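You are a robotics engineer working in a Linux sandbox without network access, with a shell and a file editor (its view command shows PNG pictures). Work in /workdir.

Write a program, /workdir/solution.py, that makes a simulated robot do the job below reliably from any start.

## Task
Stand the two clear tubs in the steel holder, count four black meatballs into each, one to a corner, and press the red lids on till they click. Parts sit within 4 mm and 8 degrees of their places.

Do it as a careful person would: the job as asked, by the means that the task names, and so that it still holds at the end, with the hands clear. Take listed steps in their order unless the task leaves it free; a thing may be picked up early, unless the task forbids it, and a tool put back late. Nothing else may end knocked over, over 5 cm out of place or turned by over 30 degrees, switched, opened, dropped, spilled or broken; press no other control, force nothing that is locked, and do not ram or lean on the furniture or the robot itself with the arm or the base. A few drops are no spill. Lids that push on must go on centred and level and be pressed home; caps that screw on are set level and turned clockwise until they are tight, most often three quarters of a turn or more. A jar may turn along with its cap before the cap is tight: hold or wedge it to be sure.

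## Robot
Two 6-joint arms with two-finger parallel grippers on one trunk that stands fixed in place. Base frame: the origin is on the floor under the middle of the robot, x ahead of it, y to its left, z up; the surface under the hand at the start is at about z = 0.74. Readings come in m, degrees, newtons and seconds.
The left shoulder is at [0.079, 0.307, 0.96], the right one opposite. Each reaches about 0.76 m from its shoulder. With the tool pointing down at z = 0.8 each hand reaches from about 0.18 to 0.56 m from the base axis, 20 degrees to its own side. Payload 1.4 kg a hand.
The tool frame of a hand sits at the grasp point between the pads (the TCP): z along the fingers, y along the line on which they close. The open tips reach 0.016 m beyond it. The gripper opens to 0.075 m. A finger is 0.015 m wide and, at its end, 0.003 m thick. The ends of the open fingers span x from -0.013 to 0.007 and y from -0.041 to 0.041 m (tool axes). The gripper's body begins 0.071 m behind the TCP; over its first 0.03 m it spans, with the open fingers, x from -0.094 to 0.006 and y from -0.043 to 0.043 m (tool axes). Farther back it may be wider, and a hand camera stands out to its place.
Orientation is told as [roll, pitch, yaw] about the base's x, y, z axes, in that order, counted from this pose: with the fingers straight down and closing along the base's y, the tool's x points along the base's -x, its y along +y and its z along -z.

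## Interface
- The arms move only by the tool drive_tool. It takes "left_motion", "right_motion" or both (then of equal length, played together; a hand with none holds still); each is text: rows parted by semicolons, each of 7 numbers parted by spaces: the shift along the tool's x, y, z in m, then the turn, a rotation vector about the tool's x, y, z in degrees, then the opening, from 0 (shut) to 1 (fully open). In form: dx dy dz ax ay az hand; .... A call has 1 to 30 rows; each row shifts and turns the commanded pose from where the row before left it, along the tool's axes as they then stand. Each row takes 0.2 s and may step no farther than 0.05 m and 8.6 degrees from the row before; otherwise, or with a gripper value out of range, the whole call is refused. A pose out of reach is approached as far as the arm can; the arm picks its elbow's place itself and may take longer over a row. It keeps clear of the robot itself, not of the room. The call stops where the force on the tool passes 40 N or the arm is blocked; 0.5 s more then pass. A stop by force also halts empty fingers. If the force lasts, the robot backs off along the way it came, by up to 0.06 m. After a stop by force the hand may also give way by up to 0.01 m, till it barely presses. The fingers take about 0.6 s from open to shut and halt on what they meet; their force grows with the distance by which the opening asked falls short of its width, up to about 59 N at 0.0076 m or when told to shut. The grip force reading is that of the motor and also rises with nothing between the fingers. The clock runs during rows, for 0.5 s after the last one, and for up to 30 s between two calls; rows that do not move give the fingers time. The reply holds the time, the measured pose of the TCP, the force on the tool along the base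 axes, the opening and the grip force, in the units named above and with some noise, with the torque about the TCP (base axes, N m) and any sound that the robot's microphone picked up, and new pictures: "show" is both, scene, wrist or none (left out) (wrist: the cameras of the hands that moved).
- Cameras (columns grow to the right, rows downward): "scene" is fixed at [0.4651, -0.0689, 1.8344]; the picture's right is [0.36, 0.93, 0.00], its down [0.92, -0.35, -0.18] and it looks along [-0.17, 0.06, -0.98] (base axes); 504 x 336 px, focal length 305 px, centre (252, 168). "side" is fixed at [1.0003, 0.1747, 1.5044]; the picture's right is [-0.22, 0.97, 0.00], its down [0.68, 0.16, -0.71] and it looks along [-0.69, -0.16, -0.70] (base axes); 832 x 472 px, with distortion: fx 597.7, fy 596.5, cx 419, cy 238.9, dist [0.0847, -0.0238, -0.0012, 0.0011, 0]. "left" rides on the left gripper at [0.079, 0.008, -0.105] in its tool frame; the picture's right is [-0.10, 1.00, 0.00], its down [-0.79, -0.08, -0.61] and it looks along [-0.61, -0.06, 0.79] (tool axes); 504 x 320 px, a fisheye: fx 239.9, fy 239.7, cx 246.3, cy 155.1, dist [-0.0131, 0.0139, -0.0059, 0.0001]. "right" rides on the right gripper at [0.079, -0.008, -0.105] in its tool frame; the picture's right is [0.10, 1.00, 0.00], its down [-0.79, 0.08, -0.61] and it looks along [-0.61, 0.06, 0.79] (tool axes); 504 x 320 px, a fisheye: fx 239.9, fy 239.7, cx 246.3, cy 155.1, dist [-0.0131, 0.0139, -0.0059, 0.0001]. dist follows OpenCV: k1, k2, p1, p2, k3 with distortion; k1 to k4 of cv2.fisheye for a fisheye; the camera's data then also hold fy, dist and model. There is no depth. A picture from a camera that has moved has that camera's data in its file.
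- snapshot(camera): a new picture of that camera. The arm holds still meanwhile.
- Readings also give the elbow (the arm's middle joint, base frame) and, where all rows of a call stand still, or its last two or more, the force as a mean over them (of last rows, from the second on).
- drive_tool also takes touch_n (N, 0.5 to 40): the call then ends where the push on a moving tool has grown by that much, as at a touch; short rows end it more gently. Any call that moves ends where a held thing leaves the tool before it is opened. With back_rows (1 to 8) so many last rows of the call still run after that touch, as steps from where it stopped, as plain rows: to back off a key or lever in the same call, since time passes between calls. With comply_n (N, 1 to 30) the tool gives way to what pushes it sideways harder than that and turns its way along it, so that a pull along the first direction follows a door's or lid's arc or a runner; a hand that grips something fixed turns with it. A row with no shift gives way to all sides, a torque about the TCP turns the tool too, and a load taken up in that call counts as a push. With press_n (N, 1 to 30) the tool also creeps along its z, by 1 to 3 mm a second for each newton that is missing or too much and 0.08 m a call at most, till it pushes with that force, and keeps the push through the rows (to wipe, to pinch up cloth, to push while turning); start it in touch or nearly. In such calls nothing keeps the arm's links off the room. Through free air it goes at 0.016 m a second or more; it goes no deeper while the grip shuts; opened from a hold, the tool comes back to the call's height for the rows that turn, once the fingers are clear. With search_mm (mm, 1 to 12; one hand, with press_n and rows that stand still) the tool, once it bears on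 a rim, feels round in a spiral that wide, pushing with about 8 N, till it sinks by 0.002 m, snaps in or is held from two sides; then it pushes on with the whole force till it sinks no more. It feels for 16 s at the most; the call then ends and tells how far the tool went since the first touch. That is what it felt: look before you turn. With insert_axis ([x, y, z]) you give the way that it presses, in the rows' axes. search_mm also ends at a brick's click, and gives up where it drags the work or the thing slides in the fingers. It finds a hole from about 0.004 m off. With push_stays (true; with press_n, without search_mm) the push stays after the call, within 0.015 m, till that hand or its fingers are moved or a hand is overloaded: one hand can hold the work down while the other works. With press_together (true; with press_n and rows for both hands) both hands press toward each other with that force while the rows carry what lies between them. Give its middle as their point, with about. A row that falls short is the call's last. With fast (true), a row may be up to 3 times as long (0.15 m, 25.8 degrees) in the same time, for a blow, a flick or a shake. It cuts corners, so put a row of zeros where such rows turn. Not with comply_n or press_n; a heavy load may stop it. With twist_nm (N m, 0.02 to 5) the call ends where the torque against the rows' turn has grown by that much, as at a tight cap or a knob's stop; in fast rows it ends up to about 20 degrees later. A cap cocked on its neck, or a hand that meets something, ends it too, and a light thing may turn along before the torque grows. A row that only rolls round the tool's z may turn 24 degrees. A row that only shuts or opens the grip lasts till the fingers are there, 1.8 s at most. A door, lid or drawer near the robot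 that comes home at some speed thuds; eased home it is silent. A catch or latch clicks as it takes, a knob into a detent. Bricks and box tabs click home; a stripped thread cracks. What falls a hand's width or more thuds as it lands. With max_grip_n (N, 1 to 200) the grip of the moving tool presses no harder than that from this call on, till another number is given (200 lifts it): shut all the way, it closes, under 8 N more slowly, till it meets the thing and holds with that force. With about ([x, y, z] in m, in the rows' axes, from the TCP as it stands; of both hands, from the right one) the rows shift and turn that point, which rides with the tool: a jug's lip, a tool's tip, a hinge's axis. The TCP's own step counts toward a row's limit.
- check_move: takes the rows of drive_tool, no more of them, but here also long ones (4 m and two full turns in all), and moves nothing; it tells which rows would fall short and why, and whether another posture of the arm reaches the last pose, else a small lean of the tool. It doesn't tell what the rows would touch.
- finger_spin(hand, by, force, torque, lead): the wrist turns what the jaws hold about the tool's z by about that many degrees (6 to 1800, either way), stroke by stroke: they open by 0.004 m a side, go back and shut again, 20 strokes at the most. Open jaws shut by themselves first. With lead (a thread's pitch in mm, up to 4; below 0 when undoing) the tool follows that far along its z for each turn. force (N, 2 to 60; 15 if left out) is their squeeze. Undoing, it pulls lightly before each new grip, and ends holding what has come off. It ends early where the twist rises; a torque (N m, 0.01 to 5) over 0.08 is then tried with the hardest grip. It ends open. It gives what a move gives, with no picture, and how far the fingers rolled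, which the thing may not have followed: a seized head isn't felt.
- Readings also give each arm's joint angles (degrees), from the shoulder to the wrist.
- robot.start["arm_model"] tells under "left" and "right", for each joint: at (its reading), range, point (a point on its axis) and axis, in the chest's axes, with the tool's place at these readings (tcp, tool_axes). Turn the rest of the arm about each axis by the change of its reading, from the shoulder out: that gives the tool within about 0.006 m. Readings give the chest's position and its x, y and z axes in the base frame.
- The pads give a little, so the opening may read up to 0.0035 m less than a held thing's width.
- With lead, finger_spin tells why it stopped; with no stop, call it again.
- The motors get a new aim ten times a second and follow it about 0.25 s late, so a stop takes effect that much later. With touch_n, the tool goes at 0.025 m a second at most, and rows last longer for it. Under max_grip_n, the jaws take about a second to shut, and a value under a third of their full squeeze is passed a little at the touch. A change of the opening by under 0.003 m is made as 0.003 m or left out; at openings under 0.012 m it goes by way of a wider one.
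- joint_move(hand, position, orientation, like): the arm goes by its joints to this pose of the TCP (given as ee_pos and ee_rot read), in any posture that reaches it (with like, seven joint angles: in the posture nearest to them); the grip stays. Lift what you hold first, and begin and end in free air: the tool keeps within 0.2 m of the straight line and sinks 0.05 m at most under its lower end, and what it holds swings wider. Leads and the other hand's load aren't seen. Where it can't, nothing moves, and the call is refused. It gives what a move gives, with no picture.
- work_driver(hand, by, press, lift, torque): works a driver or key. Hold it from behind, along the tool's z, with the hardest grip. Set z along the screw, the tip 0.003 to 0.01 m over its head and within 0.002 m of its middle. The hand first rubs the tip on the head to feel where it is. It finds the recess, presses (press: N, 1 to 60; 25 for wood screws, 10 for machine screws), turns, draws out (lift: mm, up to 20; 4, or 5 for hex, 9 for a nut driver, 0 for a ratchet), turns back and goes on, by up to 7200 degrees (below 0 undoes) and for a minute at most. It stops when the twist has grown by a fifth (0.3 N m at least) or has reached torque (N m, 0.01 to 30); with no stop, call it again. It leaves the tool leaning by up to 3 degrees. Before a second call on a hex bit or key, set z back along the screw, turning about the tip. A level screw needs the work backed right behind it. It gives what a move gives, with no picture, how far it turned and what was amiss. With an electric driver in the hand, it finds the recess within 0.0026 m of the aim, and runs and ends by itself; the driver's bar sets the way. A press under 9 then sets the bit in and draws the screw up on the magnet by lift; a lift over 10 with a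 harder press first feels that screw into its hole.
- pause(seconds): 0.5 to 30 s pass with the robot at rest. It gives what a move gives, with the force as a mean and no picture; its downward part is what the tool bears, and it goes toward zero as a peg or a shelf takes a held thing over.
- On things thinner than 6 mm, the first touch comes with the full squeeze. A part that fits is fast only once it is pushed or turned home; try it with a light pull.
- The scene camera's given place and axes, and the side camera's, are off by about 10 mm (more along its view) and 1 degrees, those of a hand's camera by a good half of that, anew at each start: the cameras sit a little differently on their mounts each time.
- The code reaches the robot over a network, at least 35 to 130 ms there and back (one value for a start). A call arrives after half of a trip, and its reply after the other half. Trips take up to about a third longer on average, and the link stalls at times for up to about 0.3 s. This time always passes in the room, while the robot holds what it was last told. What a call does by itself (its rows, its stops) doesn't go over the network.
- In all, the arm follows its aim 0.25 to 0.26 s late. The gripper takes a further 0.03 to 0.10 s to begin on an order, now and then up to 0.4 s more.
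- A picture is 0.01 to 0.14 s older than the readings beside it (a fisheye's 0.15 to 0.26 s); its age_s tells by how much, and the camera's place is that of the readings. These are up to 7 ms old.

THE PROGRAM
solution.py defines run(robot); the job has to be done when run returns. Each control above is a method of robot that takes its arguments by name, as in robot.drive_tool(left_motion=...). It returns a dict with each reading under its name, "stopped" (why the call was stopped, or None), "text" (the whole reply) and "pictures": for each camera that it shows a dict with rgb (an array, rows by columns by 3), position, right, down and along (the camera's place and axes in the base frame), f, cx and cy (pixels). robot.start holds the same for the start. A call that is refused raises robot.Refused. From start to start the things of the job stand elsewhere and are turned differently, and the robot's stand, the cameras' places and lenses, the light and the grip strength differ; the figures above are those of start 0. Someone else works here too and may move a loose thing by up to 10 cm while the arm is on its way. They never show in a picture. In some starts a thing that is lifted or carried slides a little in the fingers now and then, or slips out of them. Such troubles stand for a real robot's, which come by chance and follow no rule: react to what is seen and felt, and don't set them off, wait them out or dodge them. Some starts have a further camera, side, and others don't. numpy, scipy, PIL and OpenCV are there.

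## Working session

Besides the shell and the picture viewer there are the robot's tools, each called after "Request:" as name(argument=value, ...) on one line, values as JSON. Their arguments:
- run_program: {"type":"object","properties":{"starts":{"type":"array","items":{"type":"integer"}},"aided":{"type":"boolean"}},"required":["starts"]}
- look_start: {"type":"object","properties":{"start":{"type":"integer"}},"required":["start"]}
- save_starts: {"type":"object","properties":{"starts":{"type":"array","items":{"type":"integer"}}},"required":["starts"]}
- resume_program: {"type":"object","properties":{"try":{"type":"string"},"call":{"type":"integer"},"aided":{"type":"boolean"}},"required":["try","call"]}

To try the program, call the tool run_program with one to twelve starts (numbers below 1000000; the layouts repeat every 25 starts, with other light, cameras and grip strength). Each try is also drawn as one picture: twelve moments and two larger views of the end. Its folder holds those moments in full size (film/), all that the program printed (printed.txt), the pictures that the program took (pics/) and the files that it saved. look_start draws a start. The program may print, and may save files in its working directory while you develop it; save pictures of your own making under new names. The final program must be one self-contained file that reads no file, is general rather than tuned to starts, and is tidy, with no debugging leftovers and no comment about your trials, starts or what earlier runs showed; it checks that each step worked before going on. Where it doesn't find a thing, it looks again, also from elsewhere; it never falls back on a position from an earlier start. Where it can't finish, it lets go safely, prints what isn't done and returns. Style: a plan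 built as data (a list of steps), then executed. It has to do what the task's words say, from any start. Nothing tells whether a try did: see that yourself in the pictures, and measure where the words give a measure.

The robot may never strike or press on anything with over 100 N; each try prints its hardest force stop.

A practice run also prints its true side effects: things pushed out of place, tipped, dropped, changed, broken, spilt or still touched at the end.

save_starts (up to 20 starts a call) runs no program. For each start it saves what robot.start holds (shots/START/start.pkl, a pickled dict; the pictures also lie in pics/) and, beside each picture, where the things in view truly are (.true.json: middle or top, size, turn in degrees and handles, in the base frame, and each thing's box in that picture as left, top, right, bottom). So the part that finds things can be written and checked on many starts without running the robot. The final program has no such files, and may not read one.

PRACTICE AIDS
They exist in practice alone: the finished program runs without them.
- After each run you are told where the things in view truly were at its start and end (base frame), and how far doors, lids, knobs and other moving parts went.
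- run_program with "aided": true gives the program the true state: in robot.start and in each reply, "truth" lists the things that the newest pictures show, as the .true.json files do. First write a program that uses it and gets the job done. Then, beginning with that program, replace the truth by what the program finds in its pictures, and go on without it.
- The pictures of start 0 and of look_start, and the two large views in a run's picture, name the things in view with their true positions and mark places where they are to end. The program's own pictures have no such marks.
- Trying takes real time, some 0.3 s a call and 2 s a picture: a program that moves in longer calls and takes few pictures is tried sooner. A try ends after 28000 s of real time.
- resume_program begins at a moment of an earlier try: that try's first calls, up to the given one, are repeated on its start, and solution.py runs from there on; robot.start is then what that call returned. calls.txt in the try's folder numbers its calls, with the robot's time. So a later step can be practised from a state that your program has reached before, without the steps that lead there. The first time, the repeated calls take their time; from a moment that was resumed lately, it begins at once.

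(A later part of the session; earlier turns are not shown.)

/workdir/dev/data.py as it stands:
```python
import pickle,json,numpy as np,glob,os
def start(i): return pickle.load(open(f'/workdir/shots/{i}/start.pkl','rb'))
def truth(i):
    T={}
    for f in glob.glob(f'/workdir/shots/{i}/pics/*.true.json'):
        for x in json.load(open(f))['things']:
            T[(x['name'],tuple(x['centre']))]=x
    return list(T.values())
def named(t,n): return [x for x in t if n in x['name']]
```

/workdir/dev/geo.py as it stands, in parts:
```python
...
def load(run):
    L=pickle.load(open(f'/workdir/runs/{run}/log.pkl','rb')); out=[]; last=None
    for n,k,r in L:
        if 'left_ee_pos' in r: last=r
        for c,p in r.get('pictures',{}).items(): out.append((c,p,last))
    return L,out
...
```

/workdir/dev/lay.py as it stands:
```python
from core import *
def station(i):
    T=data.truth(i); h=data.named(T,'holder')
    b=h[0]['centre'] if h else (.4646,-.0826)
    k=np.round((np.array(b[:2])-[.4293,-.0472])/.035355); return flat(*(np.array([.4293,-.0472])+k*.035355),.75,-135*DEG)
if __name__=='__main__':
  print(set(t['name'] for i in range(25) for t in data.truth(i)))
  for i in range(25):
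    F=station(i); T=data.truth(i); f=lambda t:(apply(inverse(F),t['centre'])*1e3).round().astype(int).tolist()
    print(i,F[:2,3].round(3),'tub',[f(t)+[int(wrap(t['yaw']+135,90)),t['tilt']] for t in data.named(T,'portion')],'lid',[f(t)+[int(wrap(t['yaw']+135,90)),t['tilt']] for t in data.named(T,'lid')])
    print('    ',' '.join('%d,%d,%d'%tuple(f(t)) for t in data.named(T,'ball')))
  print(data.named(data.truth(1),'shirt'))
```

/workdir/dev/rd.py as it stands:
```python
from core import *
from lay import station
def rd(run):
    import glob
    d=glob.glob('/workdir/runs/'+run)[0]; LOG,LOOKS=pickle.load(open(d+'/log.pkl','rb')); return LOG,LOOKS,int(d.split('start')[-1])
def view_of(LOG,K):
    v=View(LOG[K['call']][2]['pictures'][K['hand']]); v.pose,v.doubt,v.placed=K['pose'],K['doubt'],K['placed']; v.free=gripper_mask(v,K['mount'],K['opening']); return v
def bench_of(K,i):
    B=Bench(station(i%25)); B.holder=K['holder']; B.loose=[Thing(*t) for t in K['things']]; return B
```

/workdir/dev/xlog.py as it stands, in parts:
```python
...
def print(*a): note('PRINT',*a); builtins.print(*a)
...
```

```bash
cd /workdir; cat runs/008*/notes.txt | cut -c1-220 | sed -n '151,330p' | grep -v "glide\|trim\|travel\|fingers" ; cd dev; OMP_NUM_THREADS=1 python lay.py | cut -c1-250
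```

```text
[93] look r 0.81/169 local [ 0.5  0.4 -0.6  0.2  0.1 -0.1] held err [-0.2  0.7  0.3] in [-1.5 -0.2  6.3]
[97] look r 0.78/153 local [-1.2  0.3 -0.9  0.4  0.3 -0.1] 
[97] inspect err [-1.3  0.2 -0.6] yaw 0.5 tilt 0.0/0 4 [[13, -19, 15], [-17, -14, 15], [-11, 18, 15], [18, 12, 15]]
[97] ===== fill 1 (-0.016, 0.016) cpu 57
[97] grasp right ball [64, 156, 15] cost 0.7 open 43 lean 0 yaw -29
[99] look r 0.78/113 local [-1.8 -0.1 -0.2 -0.   0.4 -0.1] 
[99]   shown ['ball 1.88 err [0.9 1.3 1.3]', 'ball[-58, 174]']
[99] grasp right ball [64, 156, 15] cost 0.3 open 43 lean 0 yaw -30
[100] look r 0.71/113 local [-0.5 -0.3  0.1 -0.1  0.2 -0.2] 
[100]   shown ['ball 1.88 err [1.  0.5 1.5]']
[104] look r 0.79/172 local [-0.4  0.9 -0.1  0.2 -0.1 -0.2] held err [-0.1  2.4  3.9] in [0.8 0.1 5.6]
[108] look r 0.82/160 local [-0.6  0.1 -0.1  0.2  0.2 -0. ] 
[108] inspect err [ 0.2 -0.2 -0.6] yaw -0.3 tilt 0.0/0 1 [[-16, 14, 15]]
[108] ===== fill 1 (0.016, -0.016) cpu 62
[108] grasp right ball [-133, -54, 13] cost 3.5 open 43 lean 28 yaw -104
[110] look r 0.77/76 local [-0.1  0.2 -0.8 -0.   0.3  0.1] 
[110]   shown []
[110] PRINT fill 1: the ball is not where it was seen
[110] grasp right ball [-85, 112, 14] cost 2.6 open 43 lean 19 yaw -120
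[111] look r 0.79/81 local [ 0.7  1.9 -0.1 -0.1  0.3  0.1] 
[111]   shown ['ball 1.65 err [-1.4  0.4  2.1]', 'ball[-69, 169]']
[111] grasp right ball [-87, 112, 16] cost 2.4 open 43 lean 28 yaw -134
[112] look r 0.66/111 local [-2.1  1.1  1.   0.3  0.   0.1] 
[112]   shown ['ball 1.77 err [-0.1  1.4  0. ]']
[126] look r 0.85/120 local [-0.4 -0.1  0.2  0.1  0.3 -0. ] held err [-0.  -0.4 -2.2] in [2.6 0.6 5.9]
[136] look r 0.83/137 local [-1.1  0.2  0.4  0.1  0.3  0. ] 
[136] inspect err [ 0.8  0.9 -0.6] yaw 0.6 tilt 0.0/0 2 [[12, -18, 15], [-17, 13, 15]]
[136] ===== fill 1 (-0.016, -0.016) cpu 71
[136] grasp right ball [-147, -47, 3] cost 6.8 open 43 lean 27 yaw -90
[138] look r 0.70/40 local [ 0.1  0.2 -0.9 -0.1  0.   0.1] 
[138]   shown ['ball 1.65 err [13.6 -0.6 10.5]']
[138] grasp right ball [-136, -48, 14] cost 1.8 open 43 lean 28 yaw -89
[139] look r 0.64/83 local [-0.7 -0.4 -0.5 -0.4  0.4 -0.2] 
[139]   shown ['ball 1.79 err [ 3.8 -1.1  1.1]']
[146] look r 0.79/148 local [-0.2  0.4  0.4  0.1 -0.   0.1] held err [3.6 0.6 3.8] in [-2.3 -1.   9.6]
[150] look r 0.80/160 local [-0.6  0.8  0.6  0.2  0.1 -0.1] 
[150] inspect err [ 0.9  0.4 -0.6] yaw -0.2 tilt 0.0/0 3 [[13, -17, 15], [-13, -15, 15], [-17, 13, 15]]
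[150] ===== fill 1 (0.016, 0.016) cpu 76
[150] grasp right ball [-69, 169, 14] cost 12.4 open 37 lean 28 yaw -164
[151] look r 0.69/46 local [ 1.  -0.7  0.5  0.1 -0.  -0. ] 
[151]   shown ['ball 1.56 err [-0.6  1.7  0.6]']
[151] grasp right ball [-67, 170, 15] cost 4.9 open 43 lean 20 yaw 0
[153] look r 0.77/64 local [-1.  -0.3 -1.   0.2  0.2 -0.2] 
[153]   shown []
[153] PRINT fill 1: the ball is not where it was seen
[153] no grasp 0
[156] stock ['lid[161, 48]0.95', 'lid[163, -82]0.94', 'ball[-66, 167]0.49']
[156] grasp right ball [-66, 167, 14] cost 10.0 open 43 lean 19 yaw 0
[157] look r 0.73/68 local [-0.7  1.5  0.8  0.   0.1 -0. ] 
[157]   shown ['ball 1.78 err [-1.2  2.4  1.4]']
[157] grasp right ball [-68, 170, 15] cost 3.7 open 43 lean 20 yaw 0
[158] look r 0.79/59 local [-1.1  0.1 -0.9  0.   0.2 -0.1] 
[158]   shown ['ball 1.69 err [0.4 2.5 0.4]']
[164] look r 0.76/167 local [-0.4 -0.2 -0.6  0.1 -0.2 -0.3] held err [1.  0.8 1.1] in [-2.4 -0.1  6.1]
[172] look r 0.80/154 local [-1.   0.  -0.4  0.2  0.2 -0.1] 
[172] inspect err [ 1.   0.5 -0.6] yaw -0.4 tilt 0.0/0 4 [[12, -17, 15], [-13, -15, 15], [15, 17, 16], [-17, 13, 15]]
[172] ===== close 0 None cpu 96
[172] grasp right lid [161, 48, 0] cost 1.8 open 42 lean 0 yaw -30
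[174] look r 0.80/116 local [-0.5 -0.7 -0.2 -0.   0.  -0.2] 
[174]   shown ['lid 1.91 err [ 1.9 -0.4  0.7] yaw -0.3 tilt 0.4/0']
[174] grasp right lid [164, 48, 0] cost 1.7 open 42 lean 9 yaw -30
[175] look r 0.76/86 local [-0.8  0.7 -0.3 -0.1  0.3 -0.1] 
[175]   shown ['lid 1.88 err [ 1.5 -0.   0.7] yaw -0.1 tilt 0.1/0']
[179] look r 0.77/123 local [-0.9  1.6 -0.1  0.3 -0.1 -0.1] held err [-1.4  0.8  0.4] yaw -0.1 tilt 1.1/1 in [ 2.4 -0.2 27.2]
[180] look r 0.76/143 local [-0.2  2.4  0.   0.3 -0.3 -0. ] held err [-1.7  0.9 -0. ] yaw 0.3 tilt 0.7/1 in [ 2.4 -0.2 27.1]
[182]   push [ -0.  -0. -12.] miss [-1.9  1.7  7.7  0.4  0.5 -0.2] F [ 2.1  0.3 13.3]
[183]    >> None ['heard: snap']
[183]   push [ -0.  -0. -22.] miss [-2.2  2.2 10.2  0.4  0.6 -0.3] F [-0.1 -0.1 22.6]
[184]    >> stopped in row 6 (right hand): the arm was blocked; the commanded pose is now the measured one ['stops so far: 1', 'stopped in row 6 (right hand): the arm was blocked; the commanded pose is now the measured o
[184]   push [ -0.  -0. -32.] miss [-0.2  1.6  7.3  0.2  0.2 -0.3] F [-0.4  0.1  6. ]
[184] PRINT close 0: the right arm stopped: stopped in row 6 (right hand): the arm was blocked; the commanded pose is now the measured one
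[185]    >> None ['stops so far: 1']
[185] look r 0.76/129 local [-0.9  0.7 -0.3  0.3  0.1 -0. ] held err [-0.8  1.1  0.3] yaw 0.5 tilt 2.3/2 in [ 2.5 -0.1 26.8]
[186]    >> None ['stops so far: 1']
[186] look r 0.77/140 local [-0.4  2.7 -0.1  0.3 -0.4 -0.1] held err [-1.6  1.   0.8] yaw 0.1 tilt 0.3/0 in [ 2.6  0.1 26.7]
[187]    >> None ['stops so far: 1']
[188]    >> None ['stops so far: 1']
[189]    >> None ['stops so far: 1']
[190]    >> None ['stops so far: 1']
[190] look r 0.78/145 local [-0.4  2.  -0.4  0.4 -0.4  0. ] held err [-1.6  0.1 -0.4] yaw -0.2 tilt 0.7/0 in [ 2.4 -0.2 27.1]
[191]    >> None ['stops so far: 1']
[192]    >> None ['stops so far: 1']
[193]    >> None ['stops so far: 1']
[193]   push [ -0.  -0. -12.] miss [-1.5  1.9  9.   0.2  0.5 -0.2] F [-0.5 -0.5 10.8]
[194]    >> None ['stops so far: 1']
[194]   push [ -0.  -0. -22.] miss [-3.5  2.1 11.7  0.2  0.9 -0.2] F [-2.1  1.2 21.6]
[195]    >> stopped in row 6 (right hand): the arm was blocked; the commanded pose is now the measured one ['stops so far: 2', 'stopped in row 6 (right hand): the arm was blocked; the commanded pose is now the measured o
[195]   push [ -0.  -0. -32.] miss [-0.   1.8  7.4  0.   0.3 -0.2] F [-1.  -0.3  5.6]
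[195] PRINT close 0: the right arm stopped: stopped in row 6 (right hand): the arm was blocked; the commanded pose is now the measured one
[196]    >> None ['stops so far: 2']
[196] look r 0.76/129 local [-1.   0.7 -0.3  0.2  0.1 -0. ] held err [-1.1  1.   0.8] yaw 0.5 tilt 2.2/2 in [ 2.5 -0.  26.9]
{'grey work board', 'tub lid', 'portion tub', 'tub holder', 'red t-shirt', 'boiled meatball'}
0 [ 0.47 -0.08] tub [[-61, -160, 17, 6, 0], [50, -122, 17, 0, 0]] lid [[162, -82, 12, 0, 0], [190, 22, 12, 22, 0]]
     -160,97,2 153,162,13 -26,230,2 66,107,14 -37,123,14 -125,-27,13 16,156,14 64,155,14
1 [ 0.43 -0.05] tub [[-135, -141, 16, -6, 15], [50, -122, 17, 0, 0]] lid [[162, -82, 12, 0, 0], [162, 48, 12, 0, 0]]
     -87,95,14 -134,220,3 15,108,14 65,107,14 -41,227,3 178,128,13 16,155,14 63,155,14
2 [ 0.43 -0.05] tub [[-112, -109, 17, -6, 0], [42, -156, 17, 23, 0]] lid [[162, -82, 12, 0, 0], [162, 48, 12, 0, 0]]
     -85,112,14 142,164,13 15,108,14 66,108,14 -103,171,14 -35,154,14 16,155,14 63,155,14
3 [ 0.43 -0.19] tub [[-90, -116, 17, 11, 0], [23, -136, 17, 2, 0]] lid [[162, -82, 12, 0, 0], [164, 64, 12, 6, 0]]
     -86,112,14 -179,37,1 15,108,14 66,108,14 191,-13,13 -170,-35,3 177,157,13 63,155,14
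4 [ 0.43 -0.12] tub [[-108, -163, 17, 5, 0], [40, -136, 17, -31, 0]] lid [[162, -81, 12, 0, 0], [184, 48, 12, 37, 0]]
     -81,217,3 191,148,13 -87,138,14 65,107,14 -72,-95,13 120,150,13 -145,14,3 64,154,14
5 [ 0.43 -0.12] tub [[-85, -134, 17, -44, 0], [50, -122, 17, 0, 0]] lid [[162, -81, 12, 0, 0], [162, 49, 12, 0, 0]]
     -172,-24,1 -32,112,14 29,97,14 137,119,13 -87,153,14 -35,154,14 -162,201,3 198,134,13
6 [ 0.39 -0.08] tub [[-60, -122, 17, 0, 0], [50, -122, 17, 0, 0]] lid [[162, -82, 12, 0, 0], [193, 19, 12, -34, 0]]
     -143,-55,3 -121,-174,13 161,154,13 65,108,14 -124,44,13 -55,106,14 -4,125,14 64,155,14
7 [ 0.39 -0.08] tub [[-111, -150, 17, 14, 0], [50, -152, 17, 36, 0]] lid [[162, -82, 12, 0, 0], [198, 31, 12, 19, 0]]
     -123,13,13 34,99,14 121,131,13 186,132,13 -129,213,3 -36,154,14 118,182,13 64,155,14
8 [ 0.5  -0.12] tub [[-50, -162, 17, 11, 0], [62, -150, 17, -43, 0]] lid [[163, -82, 12, 0, 0], [198, 27, 12, 3, 0]]
     -172,26,1 -32,112,14 -37,-86,13 151,145,13 -87,153,14 10,167,14 128,23,13 64,154,14
9 [ 0.43 -0.05] tub [[-59, -122, 17, 0, 0], [26, -109, 17, 7, 0]] lid [[162, -82, 12, 0, 0], [149, 75, 12, -8, 0]]
     -160,-173,3 -166,46,3 -127,-103,13 197,150,13 -87,153,14 144,-14,13 -31,94,14 63,155,14
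10 [ 0.5  -0.12] tub [[-78, -113, 17, 15, 0], [58, -163, 17, 22, 0]] lid [[163, -82, 12, 0, 0], [190, 64, 12, 44, 0]]
     -22,-201,3 -32,112,14 -128,57,13 65,108,14 -68,219,3 -89,157,14 52,162,14 135,178,13
11 [0.5  0.02] tub [[-60, -122, 17, 0, 0], [48, -159, 17, 16, 0]] lid [[162, -82, 12, 0, 0], [162, 48, 12, 0, 0]]
     -4,112,14 -152,-144,3 78,164,14 58,-86,13 -75,248,1 174,172,13 -143,212,3 162,117,13
12 [ 0.39 -0.08] tub [[-81, -152, 17, -8, 0], [50, -122, 17, 0, 0]] lid [[162, -82, 12, 0, 0], [188, 35, 12, -15, 0]]
     -148,71,3 -33,111,14 -164,183,1 65,108,14 -128,-12,13 -51,171,14 151,120,13 64,155,14
13 [ 0.54 -0.01] tub [[-60, -122, 17, 0, 0], [46, -108, 17, -13, 0]] lid [[162, -81, 12, 0, 0], [158, 138, 12, -44, 0]]
     -14,165,14 -127,-43,13 128,56,13 -163,-8,3 139,-9,13 -6,92,14 63,117,14 -158,-102,2
14 [ 0.43 -0.19] tub [[-96, -124, 17, -28, 0], [51, -152, 17, 15, 0]] lid [[162, -82, 12, 0, 0], [162, 48, 12, 0, 0]]
     -94,134,14 -167,46,1 -20,240,3 66,108,14 -83,218,3 -11,109,14 155,127,13 63,155,14
15 [ 0.47 -0.01] tub [[-70, -146, 17, 35, 0], [76, -152, 17, 5, 0]] lid [[163, -82, 12, 0, 0], [163, 48, 12, 0, 0]]
     -36,101,14 -67,214,3 15,108,14 66,107,14 -122,25,13 42,-84,13 -147,208,3 184,162,13
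16 [ 0.43 -0.05] tub [[-98, -114, 17, 2, 0], [50, -122, 17, 0, 0]] lid [[162, -82, 12, 0, 0], [162, 48, 12, 0, 0]]
     -85,112,14 -150,-47,3 -19,-151,13 168,174,13 -66,168,14 178,119,13 16,155,14 63,155,14
17 [ 0.43 -0.05] tub [[-128, -135, 17, -20, 0], [50, -121, 17, 0, 0]] lid [[178, -43, 12, -5, 0], [162, 48, 12, 0, 0]]
     64,100,14 -127,55,13 15,108,14 -48,-198,3 -82,240,1 -100,111,14 136,131,13 63,155,14
18 [ 0.47 -0.15] tub [[-60, -122, 17, 0, 0], [50, -122, 17, 0, 0]] lid [[162, -82, 12, 0, 0], [174, 59, 12, 10, 0]]
     -145,18,2 -33,112,14 -127,-93,13 66,108,14 -165,-42,3 -35,153,14 15,156,14 174,156,13
19 [ 0.43 -0.05] tub [[-90, -128, 17, -2, 0], [50, -122, 17, 0, 0]] lid [[155, -70, 12, 1, 0], [162, 48, 12, 0, 0]]
     -46,92,14 -151,-51,3 15,108,14 65,107,14 -87,153,14 -35,154,14 151,139,13 -168,19,3
20 [ 0.47 -0.15] tub [[-60, -122, 17, 0, 0], [61, -136, 17, -15, 0]] lid [[162, -82, 12, 0, 0], [176, 11, 12, 14, 0]]
     -169,16,1 -33,112,14 15,108,14 182,137,13 -155,182,2 -35,153,14 15,156,14 -170,-100,3
21 [ 0.47 -0.08] tub [[-98, -167, 17, -8, 0], [50, -122, 17, 0, 0]] lid [[162, -82, 12, 0, 0], [181, 39, 12, 9, 0]]
     -85,112,14 -13,98,14 -33,-89,13 66,107,14 -144,-101,3 183,145,13 -85,237,1 64,155,14
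22 [ 0.47 -0.08] tub [[-60, -122, 17, 0, 0], [50, -122, 17, 0, 0]] lid [[173, -58, 12, 1, 0], [156, 73, 12, 1, 0]]
     -168,2,3 -33,112,14 16,108,14 142,146,13 -87,153,14 -35,153,14 16,156,14 64,155,14
23 [ 0.5  -0.12] tub [[-63, -160, 17, -17, 0], [67, -139, 17, -14, 0]] lid [[163, -82, 12, 0, 0], [164, 31, 12, 24, 0]]
     -177,129,1 2,91,14 80,172,14 65,108,14 161,173,13 -53,135,14 -92,218,3 154,123,13
24 [ 0.39 -0.08] tub [[-107, -148, 17, -22, 0], [55, -106, 17, -12, 0]] lid [[162, -82, 12, 0, 0], [150, 152, 12, 10, 0]]
     -168,26,1 -33,111,14 -10,251,1 65,108,14 131,12,13 -58,171,14 160,78,13 64,155,14
[{'name': 'red t-shirt', 'centre': [0.632, 0.148, 0.784], 'corners': [[0.624, 0.246, 0.801], [0.518, 0.134, 0.743], [0.691, -0.002, 0.747], [0.764, 0.136, 0.742]], 'top_z': 0.884, 'own_corners': [[0.572, 0.076, 0.743], [0.626, 0.169, 0.742], [0.667, 
```

View /workdir/start0/pics/000_side.png

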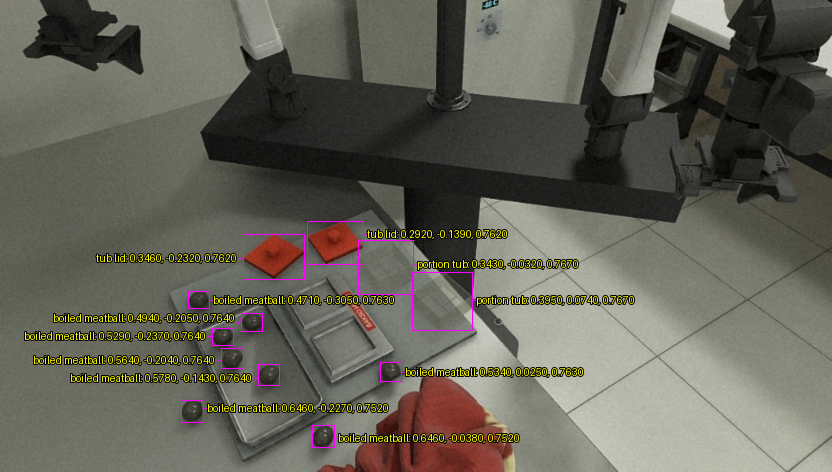

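```bash
cd /workdir/dev; OMP_NUM_THREADS=1 python drops.py '008*'; cat core.py; python - <<'E'
import data
T=data.truth(16)
for t in T:
    if 'shirt' not in t['name']: print(t)
E
```

```text
58 [17.  15.6 44.8] -> [12.  17.7 14.8] [12.  17.7 14.8] [12.  17.7 14.8] y [-0.1 -1. ] lean 18 19 42
70 [13.4 17.7 47.8] -> [11.3 18.4 14.8] [11.3 18.4 14.8] [11.3 18.4 14.8] y [0.1 1. ] lean 8 10 0
84 [17.  14.1 43.8] -> [18.4 14.1 14.8] [18.4 14.1 14.8] [18.4 14.1 14.8] y [-0.1  1. ] lean 9 10 0
95 [13.4 17.7 47.8] -> [16.1 12.3 14.8] [16.1 12.3 14.8] [16.1 12.3 14.8] y [ 1.  -0.2] lean 0 0 43
106 [16.3 13.4 44.8] -> [16.3 13.4 14.8] [16.3 13.4 14.8] [16.3 13.4 14.8] y [-1.  -0.2] lean 1 1 0
134 [16.3 16.3 51.8] -> [13.  16.7 14.8] [13.  16.7 14.8] [13.  16.7 14.8] y [-0.7  0.8] lean 12 40 52
148 [17.4 15.2 39.8] -> [12.  14.8 14.8] [12.  14.8 14.8] [12.  14.8 14.8] y [-0.1  1. ] lean 1 79 56
170 [15.6 15.6 45.8] -> [15.6 17.  15.8] [15.6 17.  15.8] [15.6 17.  15.8] y [1.  0.1] lean 1 21 26
import glob as _g, pickle, sys
for _f in sorted(_g.glob('/workdir/src/[0-9]*.py')): exec(compile(open(_f).read(),_f,'exec'))
import geo, data
from geo import save, load
np.set_printoptions(precision=2,suppress=True,linewidth=200)
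U=np.array([1e3,1e3,1e3,57.3,57.3,57.3])
def tool_of(r,h): return geo.tool(r,h)
def overlay(view,edges,seen,s=2,im=None,col=(0,255,0),gamma=1):
    if im is None: im=cv2.resize((255*(view.rgb/255)**gamma).astype(np.uint8),None,fx=s,fy=s,interpolation=cv2.INTER_CUBIC)
    for e in edges:
        uv=view.pixels(apply(seen,np.linspace(e.a,e.b,max(3,int(np.linalg.norm(np.subtract(e.a,e.b))/.006)))))
        for u in np.clip(uv,-50,2000): cv2.circle(im,(int(((u[0]+.5)*s-.5)*16),int(((u[1]+.5)*s-.5)*16)),12,col,-1,cv2.LINE_AA,4)
    return im
def bundle(items,make,par,psig,iters=5,tries=20):
    """items: dict(view,seen,doubt,boxes,mask,...); make(par,item,eye)->edges"""
    par0=par.copy()
    for it in range(iters):
        H=np.diag(1/psig**2); g=(par0-par)/psig**2; sup=[]; rs=[]; G={}
        for I in items:
            v=I['view']; m=I.get('mask',v.free); bx=I['boxes'](par) if 'boxes' in I else ()
            f=fit_edges(v,lambda eye:make(par,I,eye),I['seen'],I['doubt'],bx,m,tries); I['fit']=f
            if f.count<6 or f.support<I.get('min',.3): continue
            sup.append(f.support)
            eye=inverse(f.pose)[:3,3]; E=make(par,I,eye); pc,ow=cut_up(v,E,f.pose,bx,m)
            J,wh,st=edge_peaks(v,E,pc,ow,f.pose,np.eye(6)*1e-12,m)
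            bl=1.5 if it<iters-2 else .8
            mt=12*st*np.exp(-.5*(wh/bl)**2); sh=mt/(1+mt.sum(1,keepdims=True)); w=sh.sum(1)/.5*np.array([E[o].weight for o in ow]); r=(sh*wh).sum(1)/(sh.sum(1)+1e-9); rs.append(r[w>.8])
            fr=np.array([np.linalg.norm(p[3]-E[o].a)/np.linalg.norm(np.subtract(E[o].b,E[o].a)) for p,o in zip(pc,ow)])
            K=np.zeros((len(ow),len(par)))
            for k in range(len(par)):
                q=par.copy();q[k]+=1e-5; E2=make(q,I,eye)
                if len(E2)!=len(E): continue
                d=np.array([E2[o].a+t*np.subtract(E2[o].b,E2[o].a) for o,t in zip(ow,fr)])-pc[:,3]
                K[:,k]=(J[:,:3]*d).sum(1)/1e-5
            r=r+J@six_of(inverse(I['seen'])@f.pose)
            Z=G.setdefault(I.get('group',id(I)),[np.linalg.inv(I['doubt']),0,0])
            Z[0]=Z[0]+J.T@(J*w[:,None]); Z[1]=Z[1]+J.T@(K*w[:,None]); Z[2]=Z[2]+J.T@(w*r)
            H+=K.T@(K*w[:,None]); g+=K.T@(w*r)
        for A,B,a in G.values(): H-=B.T@np.linalg.solve(A,B); g-=B.T@np.linalg.solve(A,a)
        par=par+np.linalg.solve(H,g)
        print(it,len(sup),'support %.2f'%np.mean(sup),'rms %.2f'%np.concatenate(rs).std())
    return par,np.sqrt(np.diag(np.linalg.inv(H)))
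def cached():
    out=pickle.load(open('/workdir/dev/views.pkl','rb'))
    for I in out:
        v=I['view']=View(I['pic']); v.pose=I['pose']; v.doubt=spread(.0007,.0007,.2,.2); v.free=gripper_mask(v,I['mount'],I['opening'])
    return out
def crop(view,at,half=.06,size=400,im=None,s=1,stretch=False):
    c=view.project(np.array(at)); r=int(half*view.focal[0]/np.linalg.norm(view.eye-at)*1.15)
    im=view.rgb if im is None else im; k=size/(2*r*s)
    M=np.array([[k,0,size/2-k*((c[0]+.5)*s-.5)],[0,k,size/2-k*((c[1]+.5)*s-.5)]]); o=cv2.warpAffine(im.astype(np.float32),M,(size,size),flags=cv2.INTER_CUBIC)
    if stretch: lo,hi=np.percentile(o[o>0],[25,99]) if (o>0).any() else (0,1); o=(o-lo)/(hi-lo)*200+30
    return np.clip(o,0,255).astype(np.uint8)
def fixed(cam=None):
    out=[I for I in pickle.load(open('/workdir/dev/fixed.pkl','rb')) if cam in(None,I['cam'])]
    for I in out: v=I['view']=View(I['pic']); v.pose=I['pose']; v.doubt=spread(.0015,.001,.2,.2); v.free=I['free'].astype(np.float32)
    return out
{'name': 'portion tub', 'centre': [0.418, 0.103, 0.767], 'size': [0.067, 0.067, 0.034], 'yaw': 137.0, 'tilt': 0, 'foot_top_z': [0.75, 0.784], 'box': [188, 104, 253, 167]}
{'name': 'boiled meatball', 'centre': [0.569, -0.066, 0.764], 'size': [0.028, 0.028, 0.026], 'yaw': -20.0, 'tilt': 0, 'foot_top_z': [0.751, 0.777]}
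{'name': 'boiled meatball', 'centre': [0.502, 0.092, 0.753], 'size': [0.028, 0.028, 0.026], 'yaw': 5.0, 'tilt': 52, 'foot_top_z': [0.729, 0.776], 'box': [215, 166, 231, 181]}
{'name': 'boiled meatball', 'centre': [0.336, 0.073, 0.763], 'size': [0.028, 0.028, 0.026], 'yaw': -113.0, 'tilt': 0, 'foot_top_z': [0.75, 0.776], 'box': [178, 75, 200, 98]}
{'name': 'boiled meatball', 'centre': [0.434, -0.289, 0.763], 'size': [0.028, 0.028, 0.026], 'yaw': 164.0, 'tilt': 0, 'foot_top_z': [0.75, 0.776], 'box': [38, 161, 50, 174]}
{'name': 'portion tub', 'centre': [0.308, 0.004, 0.767], 'size': [0.067, 0.067, 0.034], 'yaw': -135.0, 'tilt': 0, 'foot_top_z': [0.75, 0.784], 'box': [101, 37, 173, 117]}
{'name': 'boiled meatball', 'centre': [0.595, -0.119, 0.764], 'size': [0.028, 0.028, 0.026], 'yaw': -76.0, 'tilt': 0, 'foot_top_z': [0.751, 0.777]}
{'name': 'boiled meatball', 'centre': [0.388, -0.257, 0.763], 'size': [0.028, 0.028, 0.026], 'yaw': -97.0, 'tilt': 0, 'foot_top_z': [0.75, 0.776], 'box': [36, 141, 49, 155]}
{'name': 'boiled meatball', 'centre': [0.528, -0.168, 0.764], 'size': [0.028, 0.028, 0.026], 'yaw': -167.0, 'tilt': 0, 'foot_top_z': [0.751, 0.777], 'box': [96, 191, 110, 205]}
{'name': 'boiled meatball', 'centre': [0.494, -0.201, 0.764], 'size': [0.028, 0.028, 0.026], 'yaw': -33.0, 'tilt': 0, 'foot_top_z': [0.751, 0.777], 'box': [77, 180, 91, 195]}
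{'name': 'tub lid', 'centre': [0.257, -0.104, 0.762], 'size': [0.072, 0.072, 0.025], 'yaw': -135.0, 'tilt': 0, 'foot_top_z': [0.75, 0.775], 'box': [44, 18, 106, 98]}
{'name': 'tub lid', 'centre': [0.349, -0.196, 0.762], 'size': [0.072, 0.072, 0.025], 'yaw': -135.0, 'tilt': 0, 'foot_top_z': [0.75, 0.775], 'box': [37, 91, 77, 148]}
{'name': 'tub holder', 'centre': [0.429, -0.047, 0.759], 'size': [0.19, 0.105, 0.018], 'yaw': -135.0, 'tilt': 0, 'foot_top_z': [0.75, 0.768], 'box': [82, 90, 198, 182]}
{'name': 'grey work board', 'centre': [0.407, -0.081, 0.753], 'size': [0.34, 0.38, 0.026], 'yaw': -135.0, 'tilt': 0, 'foot_top_z': [0.74, 0.766], 'box': [35, -41, 264, 220]}
```

```bash
cd /workdir/dev; cat data.py; python - <<'E'
import data, collections
L=[]
for i in range(25):
    for t in data.truth(i):
        if 'ball' in t['name']: L.append((t['tilt'],round(t['centre'][2]*1000),tuple(t['foot_top_z'])))
for k,v in sorted(collections.Counter(L).items()): print(k,v)
E
```

```text
import pickle,json,numpy as np,glob,os
def start(i): return pickle.load(open(f'/workdir/shots/{i}/start.pkl','rb'))
def truth(i):
    T={}
    for f in glob.glob(f'/workdir/shots/{i}/pics/*.true.json'):
        for x in json.load(open(f))['things']:
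            T[(x['name'],tuple(x['centre']))]=x
    return list(T.values())
def named(t,n): return [x for x in t if n in x['name']]
(0, 753, (0.74, 0.766)) 2
(0, 763, (0.75, 0.776)) 54
(0, 764, (0.751, 0.777)) 99
(0, 764, (0.751, 0.778)) 1
(43, 753, (0.73, 0.776)) 3
(44, 753, (0.733, 0.772)) 3
(45, 753, (0.733, 0.772)) 3
(52, 753, (0.729, 0.776)) 3
(58, 752, (0.729, 0.775)) 1
(65, 753, (0.73, 0.776)) 1
(68, 752, (0.733, 0.771)) 1
(81, 753, (0.735, 0.771)) 3
(88, 752, (0.732, 0.773)) 1
(91, 753, (0.737, 0.769)) 1
(99, 753, (0.732, 0.775)) 1
(111, 753, (0.731, 0.775)) 1
(127, 752, (0.729, 0.775)) 1
(131, 752, (0.728, 0.776)) 1
(139, 753, (0.731, 0.774)) 6
(154, 753, (0.733, 0.772)) 2
(162, 751, (0.734, 0.769)) 12
```

View /workdir/runs/008_start16/film.png

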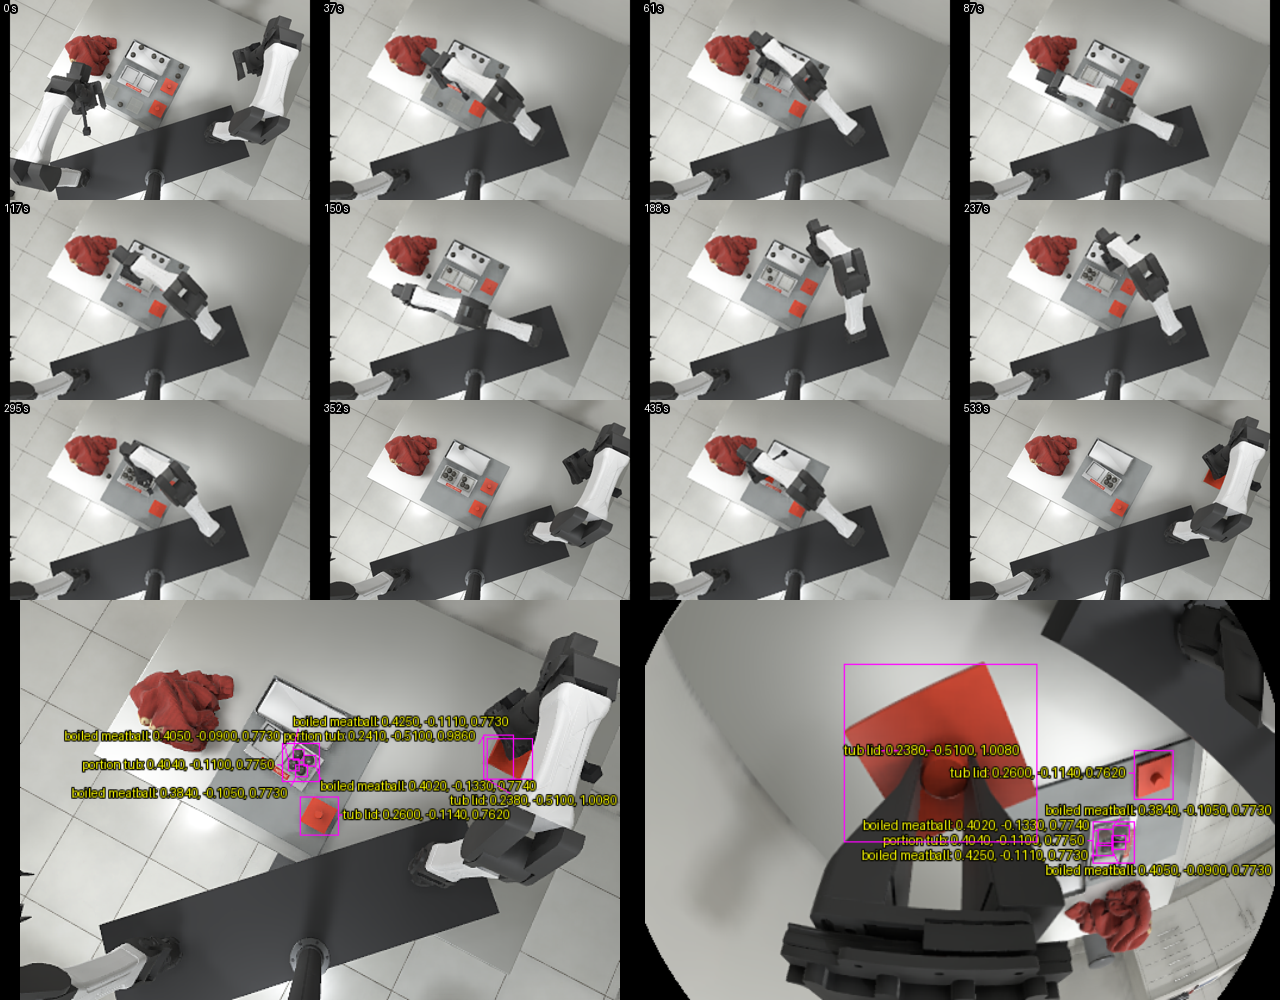

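```bash
cd /workdir; ls shots/16/pics start0/pics runs/008*/film; python -c "
import json;d=json.load(open('shots/16/pics/000_scene.true.json'));print({k:(v if k!='things' else len(v)) for k,v in d.items()})"
```

```text
runs/008_start16/film:
00_0s.png
01_37s.png
02_61s.png
03_87s.png
04_117s.png
05_150s.png
06_188s.png
07_237s.png
08_295s.png
09_352s.png
10_435s.png
11_533s.png

shots/16/pics:
000_left.json
000_left.png
000_left.true.json
000_right.json
000_right.png
000_right.true.json
000_scene.json
000_scene.png
000_scene.true.json
000_side.json
000_side.png
000_side.true.json

start0/pics:
000_left.json
000_left.png
000_right.json
000_right.png
000_scene.json
000_scene.png
000_side.json
000_side.png
{'time_s': 0.0, 'things': 15}
```

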